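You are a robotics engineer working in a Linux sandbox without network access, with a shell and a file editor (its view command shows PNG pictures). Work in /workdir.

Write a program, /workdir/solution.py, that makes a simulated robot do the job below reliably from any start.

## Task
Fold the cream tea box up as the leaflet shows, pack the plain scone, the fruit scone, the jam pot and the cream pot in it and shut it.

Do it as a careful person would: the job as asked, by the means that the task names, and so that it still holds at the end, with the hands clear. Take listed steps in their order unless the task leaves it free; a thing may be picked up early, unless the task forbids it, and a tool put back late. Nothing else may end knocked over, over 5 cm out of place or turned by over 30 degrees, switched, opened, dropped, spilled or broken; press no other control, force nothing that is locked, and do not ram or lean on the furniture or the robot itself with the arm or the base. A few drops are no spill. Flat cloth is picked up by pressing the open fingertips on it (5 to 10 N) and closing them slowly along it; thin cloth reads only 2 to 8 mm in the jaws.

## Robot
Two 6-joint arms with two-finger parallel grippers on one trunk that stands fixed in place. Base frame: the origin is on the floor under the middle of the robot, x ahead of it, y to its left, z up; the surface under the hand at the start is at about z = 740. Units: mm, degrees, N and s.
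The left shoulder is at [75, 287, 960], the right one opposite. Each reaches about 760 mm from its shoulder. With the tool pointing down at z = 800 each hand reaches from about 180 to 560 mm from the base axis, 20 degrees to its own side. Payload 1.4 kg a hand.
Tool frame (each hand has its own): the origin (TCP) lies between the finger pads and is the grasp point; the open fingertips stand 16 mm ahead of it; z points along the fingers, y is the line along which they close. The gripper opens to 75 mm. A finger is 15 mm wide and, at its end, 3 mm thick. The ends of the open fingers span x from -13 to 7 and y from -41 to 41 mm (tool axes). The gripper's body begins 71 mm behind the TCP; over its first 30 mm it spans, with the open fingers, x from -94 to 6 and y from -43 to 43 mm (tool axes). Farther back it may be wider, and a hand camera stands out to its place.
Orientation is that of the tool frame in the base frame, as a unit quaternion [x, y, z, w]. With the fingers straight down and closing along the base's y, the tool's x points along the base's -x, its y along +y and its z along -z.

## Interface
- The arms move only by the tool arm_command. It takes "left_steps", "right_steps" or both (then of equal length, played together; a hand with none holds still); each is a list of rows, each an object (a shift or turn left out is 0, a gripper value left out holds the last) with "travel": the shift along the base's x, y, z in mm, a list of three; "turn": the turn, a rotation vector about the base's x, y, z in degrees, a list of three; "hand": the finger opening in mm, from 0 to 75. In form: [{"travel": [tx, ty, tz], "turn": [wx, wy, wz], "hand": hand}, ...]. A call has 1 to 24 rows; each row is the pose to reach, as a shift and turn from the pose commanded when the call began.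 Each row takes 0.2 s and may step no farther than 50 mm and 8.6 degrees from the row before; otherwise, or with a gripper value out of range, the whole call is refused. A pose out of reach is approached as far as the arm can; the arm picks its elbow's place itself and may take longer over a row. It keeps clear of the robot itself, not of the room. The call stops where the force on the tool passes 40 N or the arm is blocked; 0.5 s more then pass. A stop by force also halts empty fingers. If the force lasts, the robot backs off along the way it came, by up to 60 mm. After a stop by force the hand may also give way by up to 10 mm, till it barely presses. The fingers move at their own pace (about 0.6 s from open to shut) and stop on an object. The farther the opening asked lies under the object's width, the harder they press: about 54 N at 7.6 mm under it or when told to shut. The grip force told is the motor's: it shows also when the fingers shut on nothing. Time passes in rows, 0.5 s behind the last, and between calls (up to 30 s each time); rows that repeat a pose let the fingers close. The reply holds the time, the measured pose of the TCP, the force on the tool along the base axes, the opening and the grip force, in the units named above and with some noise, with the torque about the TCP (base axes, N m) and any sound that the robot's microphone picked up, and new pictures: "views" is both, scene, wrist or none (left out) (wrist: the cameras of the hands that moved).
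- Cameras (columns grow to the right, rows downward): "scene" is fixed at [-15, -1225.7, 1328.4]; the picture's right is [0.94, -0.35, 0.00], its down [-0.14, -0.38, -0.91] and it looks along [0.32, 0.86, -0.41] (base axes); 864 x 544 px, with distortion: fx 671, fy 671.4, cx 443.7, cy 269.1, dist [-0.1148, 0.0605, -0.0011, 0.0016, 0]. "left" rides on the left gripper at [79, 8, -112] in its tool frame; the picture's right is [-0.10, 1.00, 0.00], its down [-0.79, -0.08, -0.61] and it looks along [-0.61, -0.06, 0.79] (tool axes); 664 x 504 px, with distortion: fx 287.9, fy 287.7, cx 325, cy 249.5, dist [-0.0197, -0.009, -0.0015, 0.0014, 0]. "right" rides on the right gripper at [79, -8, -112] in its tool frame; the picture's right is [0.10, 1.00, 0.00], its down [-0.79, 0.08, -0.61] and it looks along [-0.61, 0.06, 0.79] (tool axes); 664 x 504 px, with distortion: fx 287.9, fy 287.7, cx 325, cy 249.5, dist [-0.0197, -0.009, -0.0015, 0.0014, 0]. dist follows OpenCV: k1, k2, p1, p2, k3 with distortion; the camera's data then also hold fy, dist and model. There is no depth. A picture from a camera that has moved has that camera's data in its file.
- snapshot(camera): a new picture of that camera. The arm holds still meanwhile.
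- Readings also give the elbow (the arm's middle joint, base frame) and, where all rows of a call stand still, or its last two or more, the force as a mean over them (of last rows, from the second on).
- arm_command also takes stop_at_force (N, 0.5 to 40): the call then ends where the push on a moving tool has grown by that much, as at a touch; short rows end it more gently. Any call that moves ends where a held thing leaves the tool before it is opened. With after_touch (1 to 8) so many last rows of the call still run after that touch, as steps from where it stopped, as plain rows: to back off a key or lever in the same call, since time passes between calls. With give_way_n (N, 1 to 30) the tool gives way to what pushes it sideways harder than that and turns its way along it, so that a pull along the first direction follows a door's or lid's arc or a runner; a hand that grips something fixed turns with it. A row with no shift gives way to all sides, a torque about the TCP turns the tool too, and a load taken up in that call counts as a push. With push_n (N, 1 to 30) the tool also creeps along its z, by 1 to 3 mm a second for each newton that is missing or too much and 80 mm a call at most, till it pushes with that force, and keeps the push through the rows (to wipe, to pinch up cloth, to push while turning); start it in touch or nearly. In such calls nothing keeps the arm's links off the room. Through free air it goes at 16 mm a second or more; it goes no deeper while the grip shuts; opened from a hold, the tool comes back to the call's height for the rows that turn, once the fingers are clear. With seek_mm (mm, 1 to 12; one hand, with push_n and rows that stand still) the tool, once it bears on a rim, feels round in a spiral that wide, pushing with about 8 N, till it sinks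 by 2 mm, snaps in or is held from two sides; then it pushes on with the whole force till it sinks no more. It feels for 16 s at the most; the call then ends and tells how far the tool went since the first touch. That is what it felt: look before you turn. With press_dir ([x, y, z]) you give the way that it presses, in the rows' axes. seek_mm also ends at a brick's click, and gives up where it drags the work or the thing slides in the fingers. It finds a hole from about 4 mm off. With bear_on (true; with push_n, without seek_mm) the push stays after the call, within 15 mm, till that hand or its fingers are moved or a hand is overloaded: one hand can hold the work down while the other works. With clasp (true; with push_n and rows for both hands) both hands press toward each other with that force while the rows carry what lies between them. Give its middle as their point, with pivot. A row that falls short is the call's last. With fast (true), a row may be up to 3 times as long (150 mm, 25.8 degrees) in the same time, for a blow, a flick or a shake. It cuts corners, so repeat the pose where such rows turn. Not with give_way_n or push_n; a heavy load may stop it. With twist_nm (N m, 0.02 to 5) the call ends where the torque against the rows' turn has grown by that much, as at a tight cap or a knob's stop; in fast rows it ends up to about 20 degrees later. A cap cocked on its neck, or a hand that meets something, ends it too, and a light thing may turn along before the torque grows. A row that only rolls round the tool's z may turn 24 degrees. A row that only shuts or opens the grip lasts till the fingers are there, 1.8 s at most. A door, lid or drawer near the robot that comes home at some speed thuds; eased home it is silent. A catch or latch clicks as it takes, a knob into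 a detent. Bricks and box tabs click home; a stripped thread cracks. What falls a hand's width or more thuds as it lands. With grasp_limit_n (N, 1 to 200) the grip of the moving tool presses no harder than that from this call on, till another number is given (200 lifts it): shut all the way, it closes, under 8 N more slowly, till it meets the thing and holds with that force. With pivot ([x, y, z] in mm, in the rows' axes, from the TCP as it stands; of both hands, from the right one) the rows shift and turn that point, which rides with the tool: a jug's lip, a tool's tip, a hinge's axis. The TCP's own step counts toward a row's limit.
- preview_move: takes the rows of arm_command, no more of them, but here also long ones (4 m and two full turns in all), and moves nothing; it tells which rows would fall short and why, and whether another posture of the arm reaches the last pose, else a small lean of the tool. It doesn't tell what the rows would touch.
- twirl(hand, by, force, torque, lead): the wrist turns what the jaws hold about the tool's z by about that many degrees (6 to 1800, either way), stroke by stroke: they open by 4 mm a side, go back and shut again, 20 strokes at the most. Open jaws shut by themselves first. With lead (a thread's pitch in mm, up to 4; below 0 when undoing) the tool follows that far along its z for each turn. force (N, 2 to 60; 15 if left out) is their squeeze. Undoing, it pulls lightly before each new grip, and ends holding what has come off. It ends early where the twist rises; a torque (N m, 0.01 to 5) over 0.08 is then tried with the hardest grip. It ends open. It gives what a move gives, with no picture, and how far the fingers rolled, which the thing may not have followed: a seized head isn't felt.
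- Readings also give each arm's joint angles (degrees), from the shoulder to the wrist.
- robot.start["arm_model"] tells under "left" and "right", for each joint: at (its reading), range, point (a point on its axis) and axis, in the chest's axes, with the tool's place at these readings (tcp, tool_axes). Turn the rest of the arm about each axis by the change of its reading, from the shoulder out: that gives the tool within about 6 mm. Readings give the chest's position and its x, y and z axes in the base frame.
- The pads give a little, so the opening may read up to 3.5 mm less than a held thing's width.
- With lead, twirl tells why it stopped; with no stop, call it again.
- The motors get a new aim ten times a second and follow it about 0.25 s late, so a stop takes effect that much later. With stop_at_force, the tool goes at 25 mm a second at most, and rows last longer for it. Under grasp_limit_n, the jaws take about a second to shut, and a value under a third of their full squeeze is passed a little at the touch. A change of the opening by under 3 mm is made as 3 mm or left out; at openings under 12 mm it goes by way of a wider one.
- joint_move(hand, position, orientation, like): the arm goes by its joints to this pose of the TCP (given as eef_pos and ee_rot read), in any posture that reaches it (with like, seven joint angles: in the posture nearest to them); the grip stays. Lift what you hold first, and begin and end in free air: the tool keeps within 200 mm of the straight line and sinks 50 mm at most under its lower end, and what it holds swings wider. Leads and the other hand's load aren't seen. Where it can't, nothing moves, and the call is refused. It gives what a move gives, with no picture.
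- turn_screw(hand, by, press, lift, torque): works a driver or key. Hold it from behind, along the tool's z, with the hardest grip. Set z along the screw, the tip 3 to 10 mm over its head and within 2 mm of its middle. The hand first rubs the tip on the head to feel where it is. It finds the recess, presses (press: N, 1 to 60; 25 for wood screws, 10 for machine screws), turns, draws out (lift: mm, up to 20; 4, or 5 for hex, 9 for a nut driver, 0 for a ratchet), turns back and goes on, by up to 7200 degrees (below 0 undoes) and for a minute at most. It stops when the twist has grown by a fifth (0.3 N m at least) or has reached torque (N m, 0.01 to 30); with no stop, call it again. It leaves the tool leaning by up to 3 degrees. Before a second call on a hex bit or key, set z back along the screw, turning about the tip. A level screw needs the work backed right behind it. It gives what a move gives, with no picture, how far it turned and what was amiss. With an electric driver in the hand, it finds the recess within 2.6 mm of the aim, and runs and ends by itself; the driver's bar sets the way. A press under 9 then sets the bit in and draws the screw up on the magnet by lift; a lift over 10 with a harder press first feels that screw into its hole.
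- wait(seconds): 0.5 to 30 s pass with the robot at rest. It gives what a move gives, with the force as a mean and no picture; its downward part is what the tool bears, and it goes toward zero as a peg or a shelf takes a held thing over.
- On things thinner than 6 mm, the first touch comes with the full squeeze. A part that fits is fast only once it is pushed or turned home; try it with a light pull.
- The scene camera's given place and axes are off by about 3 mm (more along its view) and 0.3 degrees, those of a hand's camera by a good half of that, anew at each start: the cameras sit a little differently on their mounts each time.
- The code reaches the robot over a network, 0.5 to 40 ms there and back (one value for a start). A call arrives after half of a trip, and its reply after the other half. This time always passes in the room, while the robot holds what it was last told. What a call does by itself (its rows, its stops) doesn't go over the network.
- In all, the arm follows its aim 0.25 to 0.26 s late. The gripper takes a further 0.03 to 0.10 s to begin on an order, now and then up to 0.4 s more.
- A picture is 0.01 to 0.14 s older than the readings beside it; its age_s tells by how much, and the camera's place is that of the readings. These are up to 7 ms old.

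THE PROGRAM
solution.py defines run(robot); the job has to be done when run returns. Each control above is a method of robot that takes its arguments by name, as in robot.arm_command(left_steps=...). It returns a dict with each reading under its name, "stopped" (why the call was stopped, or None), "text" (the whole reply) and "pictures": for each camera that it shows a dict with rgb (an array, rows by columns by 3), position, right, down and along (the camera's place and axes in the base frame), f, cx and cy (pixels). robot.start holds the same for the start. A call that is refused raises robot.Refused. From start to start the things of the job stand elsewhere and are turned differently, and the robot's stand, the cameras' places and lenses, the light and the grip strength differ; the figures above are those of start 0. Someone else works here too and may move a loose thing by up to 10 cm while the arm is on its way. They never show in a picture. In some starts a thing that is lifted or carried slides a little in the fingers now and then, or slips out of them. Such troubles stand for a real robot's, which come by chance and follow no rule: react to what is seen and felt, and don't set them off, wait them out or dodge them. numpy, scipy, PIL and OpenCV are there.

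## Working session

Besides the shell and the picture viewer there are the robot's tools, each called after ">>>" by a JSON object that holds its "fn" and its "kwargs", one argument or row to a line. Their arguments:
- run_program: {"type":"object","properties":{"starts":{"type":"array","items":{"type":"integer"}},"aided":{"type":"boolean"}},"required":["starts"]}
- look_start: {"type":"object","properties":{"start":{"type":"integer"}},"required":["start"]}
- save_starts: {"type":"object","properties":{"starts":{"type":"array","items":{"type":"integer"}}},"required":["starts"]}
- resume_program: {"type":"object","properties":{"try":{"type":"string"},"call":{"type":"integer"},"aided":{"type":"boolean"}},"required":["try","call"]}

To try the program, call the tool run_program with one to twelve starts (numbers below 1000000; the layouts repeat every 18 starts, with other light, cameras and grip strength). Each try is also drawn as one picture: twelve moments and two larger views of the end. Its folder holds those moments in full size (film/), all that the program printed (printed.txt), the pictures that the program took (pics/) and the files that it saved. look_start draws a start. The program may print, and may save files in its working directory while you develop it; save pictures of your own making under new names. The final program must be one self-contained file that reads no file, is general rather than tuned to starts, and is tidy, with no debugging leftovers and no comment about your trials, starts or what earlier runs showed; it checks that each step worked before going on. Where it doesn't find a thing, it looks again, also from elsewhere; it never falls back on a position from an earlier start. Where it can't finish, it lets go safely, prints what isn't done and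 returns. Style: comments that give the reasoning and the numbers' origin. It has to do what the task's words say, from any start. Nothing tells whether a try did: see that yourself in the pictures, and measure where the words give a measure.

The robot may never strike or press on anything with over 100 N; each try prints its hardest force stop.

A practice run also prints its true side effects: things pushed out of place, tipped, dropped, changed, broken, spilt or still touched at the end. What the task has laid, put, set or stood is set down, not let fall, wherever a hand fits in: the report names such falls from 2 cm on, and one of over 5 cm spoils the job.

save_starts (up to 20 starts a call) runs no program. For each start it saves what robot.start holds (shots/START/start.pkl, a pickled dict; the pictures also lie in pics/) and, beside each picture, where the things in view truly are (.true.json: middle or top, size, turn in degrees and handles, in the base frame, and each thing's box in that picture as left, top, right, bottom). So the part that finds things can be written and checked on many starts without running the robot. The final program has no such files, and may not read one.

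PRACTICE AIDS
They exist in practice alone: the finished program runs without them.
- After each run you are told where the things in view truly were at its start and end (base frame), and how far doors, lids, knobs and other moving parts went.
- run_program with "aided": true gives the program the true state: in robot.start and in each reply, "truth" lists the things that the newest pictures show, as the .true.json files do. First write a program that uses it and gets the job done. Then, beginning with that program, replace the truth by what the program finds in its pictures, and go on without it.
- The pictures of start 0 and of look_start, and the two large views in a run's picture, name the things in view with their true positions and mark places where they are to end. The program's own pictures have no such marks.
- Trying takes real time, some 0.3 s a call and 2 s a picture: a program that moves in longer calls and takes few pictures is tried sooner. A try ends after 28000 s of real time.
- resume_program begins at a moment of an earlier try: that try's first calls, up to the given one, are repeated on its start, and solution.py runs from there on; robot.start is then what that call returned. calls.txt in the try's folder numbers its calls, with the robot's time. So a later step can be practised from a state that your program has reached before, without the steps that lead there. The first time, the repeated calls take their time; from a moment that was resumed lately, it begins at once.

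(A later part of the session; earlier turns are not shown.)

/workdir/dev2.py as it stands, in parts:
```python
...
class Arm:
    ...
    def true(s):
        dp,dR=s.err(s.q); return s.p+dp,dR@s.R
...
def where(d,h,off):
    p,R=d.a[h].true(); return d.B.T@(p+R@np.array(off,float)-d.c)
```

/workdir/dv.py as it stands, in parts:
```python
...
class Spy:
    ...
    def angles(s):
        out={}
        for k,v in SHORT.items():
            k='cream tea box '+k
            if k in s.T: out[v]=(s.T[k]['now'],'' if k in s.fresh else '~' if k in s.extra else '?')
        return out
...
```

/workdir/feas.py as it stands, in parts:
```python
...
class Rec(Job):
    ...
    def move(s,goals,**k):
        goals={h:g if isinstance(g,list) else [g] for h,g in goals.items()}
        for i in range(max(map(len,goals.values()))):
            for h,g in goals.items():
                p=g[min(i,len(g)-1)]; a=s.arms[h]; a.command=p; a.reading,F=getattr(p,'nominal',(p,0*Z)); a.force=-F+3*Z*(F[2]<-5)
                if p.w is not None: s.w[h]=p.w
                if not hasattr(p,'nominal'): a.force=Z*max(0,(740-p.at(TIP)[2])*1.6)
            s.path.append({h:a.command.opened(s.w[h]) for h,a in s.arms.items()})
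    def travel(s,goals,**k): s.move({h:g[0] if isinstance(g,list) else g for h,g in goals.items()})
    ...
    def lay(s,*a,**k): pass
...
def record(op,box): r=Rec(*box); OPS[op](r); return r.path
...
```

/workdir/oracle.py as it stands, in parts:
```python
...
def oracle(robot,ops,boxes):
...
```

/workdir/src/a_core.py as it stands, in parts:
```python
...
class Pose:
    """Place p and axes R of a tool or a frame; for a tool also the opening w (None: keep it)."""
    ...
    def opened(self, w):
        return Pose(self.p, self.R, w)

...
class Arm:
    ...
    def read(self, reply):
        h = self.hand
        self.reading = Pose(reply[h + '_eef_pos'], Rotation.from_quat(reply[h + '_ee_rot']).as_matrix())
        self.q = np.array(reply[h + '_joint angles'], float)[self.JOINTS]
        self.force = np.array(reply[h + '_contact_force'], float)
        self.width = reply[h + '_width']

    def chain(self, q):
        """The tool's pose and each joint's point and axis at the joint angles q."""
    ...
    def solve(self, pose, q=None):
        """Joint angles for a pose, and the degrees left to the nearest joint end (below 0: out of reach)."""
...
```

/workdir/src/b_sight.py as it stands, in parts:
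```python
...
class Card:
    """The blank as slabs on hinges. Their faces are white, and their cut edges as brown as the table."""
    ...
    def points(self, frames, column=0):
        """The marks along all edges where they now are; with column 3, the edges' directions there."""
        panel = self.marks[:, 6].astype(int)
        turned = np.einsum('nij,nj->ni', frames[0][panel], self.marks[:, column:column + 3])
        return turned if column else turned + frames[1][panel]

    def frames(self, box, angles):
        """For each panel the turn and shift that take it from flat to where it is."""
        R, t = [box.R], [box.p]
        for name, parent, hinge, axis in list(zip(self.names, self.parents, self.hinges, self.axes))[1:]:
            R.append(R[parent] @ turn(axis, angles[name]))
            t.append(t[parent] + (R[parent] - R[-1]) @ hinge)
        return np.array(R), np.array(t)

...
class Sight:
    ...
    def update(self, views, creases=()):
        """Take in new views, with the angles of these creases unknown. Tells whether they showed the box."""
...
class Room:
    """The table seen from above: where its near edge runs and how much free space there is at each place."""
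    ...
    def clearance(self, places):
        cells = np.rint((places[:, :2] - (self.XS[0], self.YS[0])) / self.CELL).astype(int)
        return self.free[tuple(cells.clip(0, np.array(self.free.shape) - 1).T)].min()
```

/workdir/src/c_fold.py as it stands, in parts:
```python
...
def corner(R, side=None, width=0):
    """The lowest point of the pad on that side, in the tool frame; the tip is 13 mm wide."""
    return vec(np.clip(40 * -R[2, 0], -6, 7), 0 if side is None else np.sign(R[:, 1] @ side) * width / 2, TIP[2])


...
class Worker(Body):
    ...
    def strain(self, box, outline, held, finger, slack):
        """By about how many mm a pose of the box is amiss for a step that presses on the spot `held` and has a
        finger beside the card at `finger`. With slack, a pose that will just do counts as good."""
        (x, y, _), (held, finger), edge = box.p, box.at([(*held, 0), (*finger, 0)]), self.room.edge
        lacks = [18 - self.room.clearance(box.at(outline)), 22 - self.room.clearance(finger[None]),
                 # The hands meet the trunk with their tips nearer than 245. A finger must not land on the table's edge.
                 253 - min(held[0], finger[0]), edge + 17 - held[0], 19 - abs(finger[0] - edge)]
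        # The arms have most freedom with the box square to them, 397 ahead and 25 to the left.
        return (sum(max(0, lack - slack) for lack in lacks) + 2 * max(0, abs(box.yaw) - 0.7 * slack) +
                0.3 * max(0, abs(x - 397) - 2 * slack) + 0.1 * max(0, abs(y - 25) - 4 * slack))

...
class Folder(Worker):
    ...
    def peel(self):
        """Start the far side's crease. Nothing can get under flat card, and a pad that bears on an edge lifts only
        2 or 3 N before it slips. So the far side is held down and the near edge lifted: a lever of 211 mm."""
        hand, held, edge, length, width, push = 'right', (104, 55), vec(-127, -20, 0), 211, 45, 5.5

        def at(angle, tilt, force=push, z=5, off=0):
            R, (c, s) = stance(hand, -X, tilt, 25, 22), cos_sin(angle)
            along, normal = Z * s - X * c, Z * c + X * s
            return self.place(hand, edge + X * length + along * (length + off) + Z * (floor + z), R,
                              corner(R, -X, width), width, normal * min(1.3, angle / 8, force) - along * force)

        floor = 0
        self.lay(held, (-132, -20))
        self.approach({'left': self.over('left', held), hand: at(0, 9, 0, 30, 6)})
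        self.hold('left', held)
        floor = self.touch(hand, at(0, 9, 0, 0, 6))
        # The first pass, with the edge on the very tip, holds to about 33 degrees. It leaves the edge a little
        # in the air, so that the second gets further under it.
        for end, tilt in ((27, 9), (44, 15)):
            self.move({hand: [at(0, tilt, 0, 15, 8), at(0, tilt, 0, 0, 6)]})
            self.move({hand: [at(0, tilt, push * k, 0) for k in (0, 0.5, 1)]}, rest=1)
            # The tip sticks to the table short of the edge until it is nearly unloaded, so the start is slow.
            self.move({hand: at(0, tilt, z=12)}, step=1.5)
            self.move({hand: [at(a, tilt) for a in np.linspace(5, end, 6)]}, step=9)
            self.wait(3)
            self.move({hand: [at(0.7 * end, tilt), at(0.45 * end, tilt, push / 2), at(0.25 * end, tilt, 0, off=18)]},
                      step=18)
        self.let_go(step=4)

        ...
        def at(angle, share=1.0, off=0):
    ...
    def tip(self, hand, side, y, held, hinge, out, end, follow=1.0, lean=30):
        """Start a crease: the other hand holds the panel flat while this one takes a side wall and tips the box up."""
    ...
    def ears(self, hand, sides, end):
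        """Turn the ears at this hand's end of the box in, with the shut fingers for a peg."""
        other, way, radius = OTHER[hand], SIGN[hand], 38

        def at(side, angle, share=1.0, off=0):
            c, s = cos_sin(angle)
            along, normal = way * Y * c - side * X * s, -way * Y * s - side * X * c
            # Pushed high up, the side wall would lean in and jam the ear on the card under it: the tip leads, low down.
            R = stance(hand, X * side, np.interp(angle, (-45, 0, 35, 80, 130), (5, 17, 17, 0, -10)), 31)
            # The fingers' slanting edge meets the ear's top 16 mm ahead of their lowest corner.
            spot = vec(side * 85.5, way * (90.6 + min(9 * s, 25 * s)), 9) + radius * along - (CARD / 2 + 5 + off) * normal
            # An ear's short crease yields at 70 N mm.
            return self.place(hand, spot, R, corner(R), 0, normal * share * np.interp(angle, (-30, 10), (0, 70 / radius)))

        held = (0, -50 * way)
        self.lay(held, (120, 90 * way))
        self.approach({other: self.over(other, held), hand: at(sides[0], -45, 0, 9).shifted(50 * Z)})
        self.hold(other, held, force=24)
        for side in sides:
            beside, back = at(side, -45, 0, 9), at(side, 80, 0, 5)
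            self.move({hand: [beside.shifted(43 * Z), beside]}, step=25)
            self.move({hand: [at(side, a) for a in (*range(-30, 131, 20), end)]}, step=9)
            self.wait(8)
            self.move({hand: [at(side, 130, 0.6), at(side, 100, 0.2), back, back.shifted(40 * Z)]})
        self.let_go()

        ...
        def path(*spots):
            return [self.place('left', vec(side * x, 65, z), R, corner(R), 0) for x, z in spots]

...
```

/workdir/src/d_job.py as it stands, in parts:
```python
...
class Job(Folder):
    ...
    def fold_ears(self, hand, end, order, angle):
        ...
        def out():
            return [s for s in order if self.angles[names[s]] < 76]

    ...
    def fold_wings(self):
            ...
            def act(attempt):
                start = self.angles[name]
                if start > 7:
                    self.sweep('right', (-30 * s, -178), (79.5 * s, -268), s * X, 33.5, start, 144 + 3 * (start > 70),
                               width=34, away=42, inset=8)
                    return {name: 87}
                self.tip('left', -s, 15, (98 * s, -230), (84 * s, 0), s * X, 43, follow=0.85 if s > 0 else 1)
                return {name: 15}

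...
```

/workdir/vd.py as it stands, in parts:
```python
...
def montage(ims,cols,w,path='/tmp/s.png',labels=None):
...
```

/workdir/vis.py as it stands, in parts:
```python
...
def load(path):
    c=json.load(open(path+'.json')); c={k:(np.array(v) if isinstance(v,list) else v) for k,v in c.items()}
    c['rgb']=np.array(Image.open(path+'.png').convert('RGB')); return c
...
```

>>> {"fn": "run_program", "kwargs": {
  "starts": [0],
  "aided": true
}}

```text
start 0: the program ran to its end; ended at 16 s after 225 calls; force stops 0; side effects: none; picture: runs/075_start0/film.png
truly, at the start (base frame, mm): cream tea box middle [443.0, 8.0, 741.0], turned 176.0 degrees; plain scone middle [447.0, 347.0, 760.0], turned 157.0 degrees; cream tea box inside top [442.0, 6.0, 743.0], turned 176.0 degrees; fruit scone middle [530.0, 312.0, 760.0], turned -163.0 degrees; jam pot middle [465.0, -460.0, 760.0], turned 110.0 degrees; cream pot middle [380.0, -490.0, 759.0], turned 110.0 degrees; cream tea box right back ear middle [330.0, -95.0, 741.0], turned to 0.0 degrees (shut 90.0, open 0.0); cream tea box right lid wing middle [333.0, -205.0, 741.0], turned to 0.0 degrees (shut 90.0, open 0.0); cream tea box right front ear middle [344.0, 127.0, 741.0], turned to -0.0 degrees (shut 90.0, open 0.0); cream tea box right side middle [337.0, 15.0, 741.0], turned to 0.0 degrees (shut 90.0, open 0.0); cream tea box lid middle [429.0, -208.0, 741.0], turned to 0.0 degrees (shut 90.0, open 0.0); cream tea box back wall middle [436.0, -103.0, 741.0], turned to -0.0 degrees (shut 90.0, open 0.0); cream tea box front wall middle [450.0, 118.0, 741.0], turned to -0.0 degrees (shut 90.0, open 0.0); cream tea box wall top middle [451.0, 143.0, 741.0], turned to 0.0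 degrees (shut 90.0, open 0.0); cream tea box lid flap middle [423.0, -309.0, 741.0], turned to 0.0 degrees (shut 90.0, open 0.0); cream tea box inner wall middle [453.0, 168.0, 741.0], turned to 0.0 degrees (shut 90.0, open 0.0)
truly, at the end (base frame, mm): cream tea box middle [443.0, 8.0, 741.0], turned 176.0 degrees; plain scone middle [447.0, 347.0, 760.0], turned 157.0 degrees; cream tea box inside top [442.0, 6.0, 743.0], turned 176.0 degrees; fruit scone middle [530.0, 312.0, 760.0], turned -163.0 degrees; jam pot middle [465.0, -460.0, 760.0], turned 110.0 degrees; cream pot middle [380.0, -490.0, 759.0], turned 110.0 degrees; cream tea box right lid wing middle [333.0, -205.0, 741.0], turned to 0.0 degrees (shut 90.0, open 0.0); cream tea box lid middle [429.0, -208.0, 741.0], turned to 0.0 degrees (shut 90.0, open 0.0); cream tea box right front ear middle [344.0, 127.0, 741.0], turned to -0.0 degrees (shut 90.0, open 0.0); cream tea box lid flap middle [423.0, -309.0, 741.0], turned to 0.0 degrees (shut 90.0, open 0.0); cream tea box inner wall middle [453.0, 168.0, 741.0], turned to 0.0 degrees (shut 90.0, open 0.0); cream tea box wall top middle [451.0, 143.0, 741.0], turned to 0.0 degrees (shut 90.0, open 0.0); cream tea box right back ear middle [330.0, -95.0, 741.0], turned to 0.0 degrees (shut 90.0, open 0.0); cream tea box back wall middle [436.0, -103.0, 741.0], turned to -0.0 degrees (shut 90.0, open 0.0); cream tea box front wall middle [450.0, 118.0, 741.0], turned to -0.0 degrees (shut 90.0, open 0.0); cream tea box left lid wing middle [525.0, -217.0, 741.0], turned to 0.0 degrees (shut 90.0, open 0.0)
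truly, parts that move: cream tea box right back ear turns from 90 (shut) to 0 (open) degrees: 0 at the start, 0 to 0 on the way, 0 at the end; cream tea box right lid wing turns from 90 (shut) to 0 (open) degrees: 0 at the start, 0 to 0 on the way, 0 at the end; cream tea box right front ear turns from 90 (shut) to 0 (open) degrees: -0 at the start, -0 to -0 on the way, -0 at the end; cream tea box right side turns from 90 (shut) to 0 (open) degrees: 0 at the start, 0 to 0 on the way, 0 at the end; cream tea box lid turns from 90 (shut) to 0 (open) degrees: 0 at the start, 0 to 0 on the way, 0 at the end; cream tea box back wall turns from 90 (shut) to 0 (open) degrees: -0 at the start, -0 to -0 on the way, -0 at the end; cream tea box front wall turns from 90 (shut) to 0 (open) degrees: -0 at the start, -0 to -0 on the way, -0 at the end; cream tea box wall top turns from 90 (shut) to 0 (open) degrees: 0 at the start, 0 to 0 on the way, 0 at the end
y13   r4-10 body18    .               r0-13 body11    .              
swF    .               .               .               .               .               .               .               .              
tipN   .               .               .               .               .               .               .               .              
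swN    .               .               .               .               .               .               .               .              
earsF  .               .               .               .               .               .               .               .              
tipFW  .               .               .               .               .               .               .               .              
nudF   .               .               .               .               .               .               .               .              
nudN   .               .               .               .               .               .               .               .              
roll   .               .               .               .               .               .               .               .              
seat   .               .               .               .               .               .               .               .              
earsB  .               .               .               .               .               .               .               r0-8j430       
tipRW  .               .               .               .               .               .               .               .              
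swRW   .               .               .               .               .               .               .               .              
tipLW  .               l10-10j45       l10-10j412      l10-10j47       .               .               .               l10-10j416     
swLW   .               .               .               .               .               .               .               .              
tipFL  .               .               .               .               .               .               .               .              
swFL   .               .               .               .               .               .               .               .              
lift   .               .               .               .               .               .               .               .              
up     .               .               .               .               .               .               .               .
```

```bash
cd /workdir; head -2 runs/075_start0/printed.txt; python3 - <<'E'
exec(open('feas.py').read().split("if __name__")[0])
np.set_printoptions(suppress=True,precision=0,linewidth=200)
a=Rec(0,0,0).arms['right']; print(a.points,a.axes,a.range)
for box in ((401,86,-5),):
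    for i,g in enumerate(record('peel',box)):
        if i in(10,14,15,22,26,27,28,29): print(i,*[f'{g[h].p} {a.solve(g[h])[0]} W{a.chain(a.solve(g[h])[0])[1][3]}' for h,a in Rec(0,0,0).arms.items()])
E
```

```text
       (397,26,0)      (397,-30,0)     (401,86,-5)     (379,92,-6)     (370,84,0)      (397,60,0)      (360,26,0)      (435,26,0)     
peel   .               .               .               r24-25 body13   r4-10 body18    .               r0-13 body11    .              
[[  60. -300.  919.]
 [  78. -290.  960.]
 [ 126. -264. 1218.]
 [ 344. -146. 1259.]
 [ 379. -127. 1185.]
 [ 345. -145. 1150.]] [[ 0.  0.  1.]
 [-0.  1.  0.]
 [-0.  1.  0.]
 [-0.  1.  0.]
 [-1. -0. -0.]
 [ 0.  0. -1.]] [[-148.  173.]
 [ -88.  118.]
 [   2.  175.]
 [ -88.   88.]
 [   2.  178.]
 [-118.  118.]]
10 [482. 157. 728.] [ 15.  57.  78.  46.  65. -79.] W[503. 185. 971.] [285.  84. 756.] [ 60.  42. 103.  15.  80. -47.] W[255.  35. 994.]
14 [482. 157. 728.] [ 15.  57.  78.  46.  65. -79.] W[503. 185. 971.] [316.  88. 775.] [ 58.  40. 101.  15.  83. -50.] W[ 265.   33. 1008.]
15 [482. 157. 728.] [ 15.  57.  78.  46.  65. -79.] W[503. 185. 971.] [317.  88. 786.] [ 58.  39. 100.  17.  83. -50.] W[ 266.   33. 1019.]
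22 [482. 157. 728.] [ 15.  57.  78.  46.  65. -79.] W[503. 185. 971.] [310.  87. 809.] [ 58.  36.  98.  23.  81. -50.] W[ 267.   33. 1045.]
26 [482. 157. 728.] [ 15.  57.  78.  46.  65. -79.] W[503. 185. 971.] [289.  84. 757.] [ 62.  40. 105.  11.  85. -48.] W[240.  33. 992.]
27 [482. 157. 728.] [ 15.  57.  78.  46.  65. -79.] W[503. 185. 971.] [301.  86. 761.] [ 61.  40. 105.  10.  87. -49.] W[243.  32. 993.]
28 [482. 157. 728.] [ 15.  57.  78.  46.  65. -79.] W[503. 185. 971.] [312.  87. 765.] [ 61.  40. 105.   8.  89. -50.] W[245.  32. 994.]
29 [482. 157. 728.] [ 15.  57.  78.  46.  65. -79.] W[503. 185. 971.] [312.  87. 777.] [ 61.  39. 105.  10.  89. -50.] W[ 245.   32. 1006.]
```

```bash
cd /workdir; cat > /tmp/r2.py <<'E'
exec(open('/workdir/vd.py').read())
ims=[]
for r in ('074_start2','074_start7','074_start12','072_start4'):
    d=pickle.load(open(f'/workdir/runs/{r}/ck_0012.pkl','rb')); R=Room.__new__(Room); R.__dict__.update(d['room'])
    im=np.dstack([np.where(R.free<=0,255,60)]*3).astype(np.uint8); im[R.XS<R.edge]=(40,20,0)
    C=Card(); A=dict.fromkeys(C.names[1:],0.)
    for box,col in ((Pose(*d['box']),(0,255,0)),(Pose((397,26,740),np.eye(3)),(255,80,80))):
        P=C.points(C.frames(box,A)); k=np.rint((P[:,:2]-(R.XS[0],R.YS[0]))/3).astype(int).clip(0,np.array(im.shape[:2])-1); im[k[:,0],k[:,1]]=col
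    ims.append(im[::-1,::-1])
montage(ims,2,630)
E
python3 /tmp/r2.py; python3 - <<'E'
import json,numpy as np
for n in range(18):
    T={t['name']:t for c in('scene','left','right') for t in json.load(open(f'/workdir/shots/{n}/pics/000_{c}.true.json'))['things']}
    if n==0: print([k for k in T if 'box' not in k])
    print(n,*[f"{k[:5]}{tuple(int(v) for v in T[k]['centre'][:2])}{int(T[k]['yaw'])}{T[k]['size'][:2] if n==2 else ''}" for k in T if 'tray' in k or 'leaf' in k],end=' | ')
E
```

```text
['plain scone', 'fruit scone', 'jam pot', 'cream pot']
0 | 1 | 2 prese(558, -328)177[110.0, 200.0] scone(580, 469)-119[110.0, 200.0] | 3 prese(408, -378)-23 | 4 | 5 scone(512, 237)-123 prese(372, -494)-113 | 6 prese(469, -381)-71 scone(357, 402)-19 | 7 prese(430, -339)-66 | 8 prese(573, -477)111 scone(578, 334)-99 | 9 | 10 | 11 prese(572, -374)-17 scone(440, 426)67 | 12 scone(377, 277)-163 prese(451, -512)-161 | 13 scone(501, 288)81 | 14 | 15 prese(354, -375)-123 scone(326, 412)-103 | 16 prese(508, -431)62 | 17 | 
```

View /tmp/s.png

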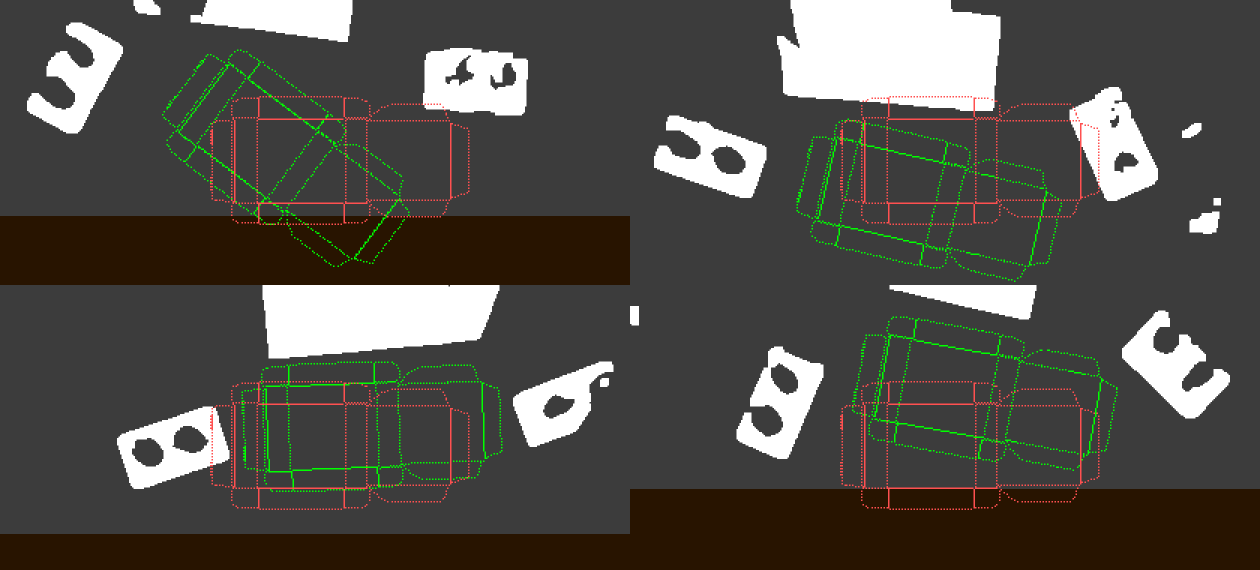

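```bash
cd /workdir; python3 - <<'E'
p='src/c_fold.py'; s=open(p).read()
def rep(a,b,n=1):
    global s
    assert s.count(a)>=1,a
    s=s.replace(a,b)
rep("""        hand, held, edge, length, width, push = 'right', (104, 55), vec(-127, -20, 0), 211, 45, 5.5
""","""        self.lay((104, 40), (-132, -35))
        # The arms keep clear of each other while the two spots lie about the robot's middle.
        y = np.clip(0.7 * (26 - self.box.p[1]), -45, 5)
        hand, held, edge, length, width, push = 'right', (104, y + 55), vec(-127, y - 20, 0), 211, 45, 5.5
""")
rep("""        floor = 0
        self.lay(held, (-132, -20))
""","""        floor = 0
""")
rep("""        other, way, radius = OTHER[hand], SIGN[hand], 38
""","""        other, way = OTHER[hand], SIGN[hand]
""")
rep("""            # The fingers' slanting edge meets the ear's top 16 mm ahead of their lowest corner.
            spot = vec(side * 85.5, way * (90.6 + min(9 * s, 25 * s)), 9) + radius * along - (CARD / 2 + 5 + off) * normal
""","""            # Where the ear passes over a slot, the peg rubs up and toward the crease, lest the ear's corner drop in.
            radius, z = np.interp(angle, (55, 110), (41, 36)), np.interp(angle, (55, 110), (8, 18))
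            # The fingers' slanting edge meets the ear's top 14 mm ahead of their lowest corner.
            spot = vec(side * 85.5, way * (90.6 + min(8 * s, 25 * s)), z) + radius * along - (CARD / 2 + 5 + off) * normal
""")
rep("""        lacks = [18 - self.room.clearance(box.at(outline)), 22 - self.room.clearance(finger[None]),
                 # The hands meet the trunk with their tips nearer than 245. A finger must not land on the table's edge.
                 253 - min(held[0], finger[0]), edge + 17 - held[0], 19 - abs(finger[0] - edge)]
        # The arms have most freedom with the box square to them, 397 ahead and 25 to the left.
        return (sum(max(0, lack - slack) for lack in lacks) + 2 * max(0, abs(box.yaw) - 0.7 * slack) +
""","""        lacks = [12 - self.room.clearance(box.at(outline)), 20 - self.room.clearance(finger[None]),
                 # A finger must not land on the table's edge.
                 edge + 17 - held[0], 19 - abs(finger[0] - edge)]
        # The hands meet the trunk with their tips nearer than 250.
        cramped = 3 * max(0, 257 - slack - min(held[0], finger[0]))
        # The arms have most freedom with the box square to them, 397 ahead and 25 to the left.
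        return (sum(max(0, lack - slack) for lack in lacks) + cramped + 2 * max(0, abs(box.yaw) - 0.7 * slack) +
""")
open(p,'w').write(s)
p='src/d_job.py'; s=open(p).read()
rep("""self.tip('left', -s, 15, (98 * s, -230), (84 * s, 0), s * X, 43, follow=0.85 if s > 0 else 1)""",
    """self.tip('left', -s, 0, (98 * s, -230), (84 * s, 0), s * X, 43, follow=0.7 if s > 0 else 1, lean=35)""")
rep("""            return [s for s in order if self.angles[names[s]] < 76]""","""            # A side that leans in shows that its ear has caught in a slot before it was creased.
            return [s for s in order if self.angles[names[s]] < 76 or self.angles[SIDES[s] + ' side'] > 93 and end == 'front']""")
open(p,'w').write(s)
p='feas.py'; s=open(p).read()
rep("""s.path.append({h:a.command.opened(s.w[h]) for h,a in s.arms.items()})""","""s.path.append({h:(a.command if h in goals else a.reading).opened(s.w[h]) for h,a in s.arms.items()})""")
open(p,'w').write(s)
E
python3 feas.py tipLW,tipRW,earsF,earsB "397,26,0 397,-30,0 401,86,-5 379,92,-6 370,84,0 365,26,0 430,26,0"
cat > solution.py <<'E'
def run(robot):
    exec(open('/workdir/oracle.py').read(),globals())
    oracle(robot,'peel swF tipN swN earsF tipFW nudN roll earsB tipLW'.split(),[(397,26,0),(397,-35,4),(401,95,-5),(385,92,-6),(388,84,5),(365,84,0),(360,26,0),(425,26,0)])
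E
```

```text
       (397,26,0)        (397,-30,0)       (401,86,-5)       (379,92,-6)       (370,84,0)        (365,26,0)        (430,26,0)       
tipLW   99/90/ 15         99/90/ 16         99/99/  5l4@10    99/81/  8l4@10    99/63/ 17         99/58/ 22         99/99/  5l4@10  
tipRW   99/85/ 30         99/91/ 25         99/56/ 27         99/29/ 22         99/53/ 25         99/53/ 22         99/99/ 38       
earsF    9/61/ 18          9/59/ 20         11/76/  4l4@24    11/55/ 10         10/38/ 10          9/33/ 12         10/98/  4l4@24  
earsB    7/59/ 20          8/61/ 18          6/52/ 29          6/31/ 31          7/38/ 28          7/33/ 18          7/96/-119r3@24 
```

>>> {"fn": "run_program", "kwargs": {
  "starts": [0],
  "aided": true
}}

```text
start 0: the program ran to its end; ended at 11 s after 129 calls; force stops 0; side effects: none; picture: runs/076_start0/film.png
truly, at the start (base frame, mm): cream tea box middle [443.0, 8.0, 741.0], turned 176.0 degrees; plain scone middle [447.0, 347.0, 760.0], turned 157.0 degrees; cream tea box inside top [442.0, 6.0, 743.0], turned 176.0 degrees; fruit scone middle [530.0, 312.0, 760.0], turned -163.0 degrees; jam pot middle [465.0, -460.0, 760.0], turned 110.0 degrees; cream pot middle [380.0, -490.0, 759.0], turned 110.0 degrees; cream tea box right back ear middle [330.0, -95.0, 741.0], turned to 0.0 degrees (shut 90.0, open 0.0); cream tea box right lid wing middle [333.0, -205.0, 741.0], turned to 0.0 degrees (shut 90.0, open 0.0); cream tea box right front ear middle [344.0, 127.0, 741.0], turned to -0.0 degrees (shut 90.0, open 0.0); cream tea box right side middle [337.0, 15.0, 741.0], turned to 0.0 degrees (shut 90.0, open 0.0); cream tea box lid middle [429.0, -208.0, 741.0], turned to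 0.0 degrees (shut 90.0, open 0.0); cream tea box back wall middle [436.0, -103.0, 741.0], turned to -0.0 degrees (shut 90.0, open 0.0); cream tea box front wall middle [450.0, 118.0, 741.0], turned to -0.0 degrees (shut 90.0, open 0.0); cream tea box wall top middle [451.0, 143.0, 741.0], turned to 0.0 degrees (shut 90.0, open 0.0); cream tea box lid flap middle [423.0, -309.0, 741.0], turned to 0.0 degrees (shut 90.0, open 0.0); cream tea box inner wall middle [453.0, 168.0, 741.0], turned to 0.0 degrees (shut 90.0, open 0.0)
truly, at the end (base frame, mm): cream tea box middle [443.0, 8.0, 741.0], turned 176.0 degrees; plain scone middle [447.0, 347.0, 760.0], turned 157.0 degrees; cream tea box inside top [442.0, 6.0, 743.0], turned 176.0 degrees; fruit scone middle [530.0, 312.0, 760.0], turned -163.0 degrees; jam pot middle [465.0, -460.0, 760.0], turned 110.0 degrees; cream pot middle [380.0, -490.0, 759.0], turned 110.0 degrees; cream tea box right lid wing middle [333.0, -205.0, 741.0], turned to 0.0 degrees (shut 90.0, open 0.0); cream tea box lid middle [429.0, -208.0, 741.0], turned to 0.0 degrees (shut 90.0, open 0.0); cream tea box right front ear middle [344.0, 127.0, 741.0], turned to -0.0 degrees (shut 90.0, open 0.0); cream tea box lid flap middle [423.0, -309.0, 741.0], turned to 0.0 degrees (shut 90.0, open 0.0); cream tea box inner wall middle [453.0, 168.0, 741.0], turned to 0.0 degrees (shut 90.0, open 0.0); cream tea box wall top middle [451.0, 143.0, 741.0], turned to 0.0 degrees (shut 90.0, open 0.0); cream tea box right back ear middle [330.0, -95.0, 741.0], turned to 0.0 degrees (shut 90.0, open 0.0); cream tea box back wall middle [436.0, -103.0, 741.0], turned to -0.0 degrees (shut 90.0, open 0.0); cream tea box front wall middle [450.0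, 118.0, 741.0], turned to -0.0 degrees (shut 90.0, open 0.0); cream tea box left lid wing middle [525.0, -217.0, 741.0], turned to 0.0 degrees (shut 90.0, open 0.0)
truly, parts that move: cream tea box right back ear turns from 90 (shut) to 0 (open) degrees: 0 at the start, 0 to 0 on the way, 0 at the end; cream tea box right lid wing turns from 90 (shut) to 0 (open) degrees: 0 at the start, 0 to 0 on the way, 0 at the end; cream tea box right front ear turns from 90 (shut) to 0 (open) degrees: -0 at the start, -0 to -0 on the way, -0 at the end; cream tea box right side turns from 90 (shut) to 0 (open) degrees: 0 at the start, 0 to 0 on the way, 0 at the end; cream tea box lid turns from 90 (shut) to 0 (open) degrees: 0 at the start, 0 to 0 on the way, 0 at the end; cream tea box back wall turns from 90 (shut) to 0 (open) degrees: -0 at the start, -0 to -0 on the way, -0 at the end; cream tea box front wall turns from 90 (shut) to 0 (open) degrees: -0 at the start, -0 to -0 on the way, -0 at the end; cream tea box wall top turns from 90 (shut) to 0 (open) degrees: 0 at the start, 0 to 0 on the way, 0 at the end
       (397,26,0)      (397,-35,4)     (401,95,-5)     (385,92,-6)     (388,84,5)      (365,84,0)      (360,26,0)      (425,26,0)     
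peel   .               .               .               r24-25 body9    .               r0-13 body3     r0-14 body11    .              
swF    .               .               .               .               .               .               .               .              
tipN   .               .               .               .               .               .               .               .              
swN    .               .               .               .               .               .               .               .              
earsF  .               .               .               .               .               .               l5-5 body34     .              
tipFW  .               .               .               .               .               .               .               .              
nudN   .               .               .               .               .               .               .               .              
roll   .               .               .               .               .               .               .               .              
earsB  .               .               .               .               r0-4j424        .               r21-21 body13   .              
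tipLW  .               .               .               .               .               .               .               .
```

```bash
cd /workdir; ls; wc -l src/*.py
```

```text
__pycache__
coll.py
dev.py
dev2.py
dv.py
feas.py
kin.py
lg.py
mock.py
ops.py
oracle.py
pics
runs
sheet.py
shots
solution.py
src
start0
vd.py
vis.py
  296 src/a_core.py
  389 src/b_sight.py
  434 src/c_fold.py
  118 src/d_job.py
 1237 total
```

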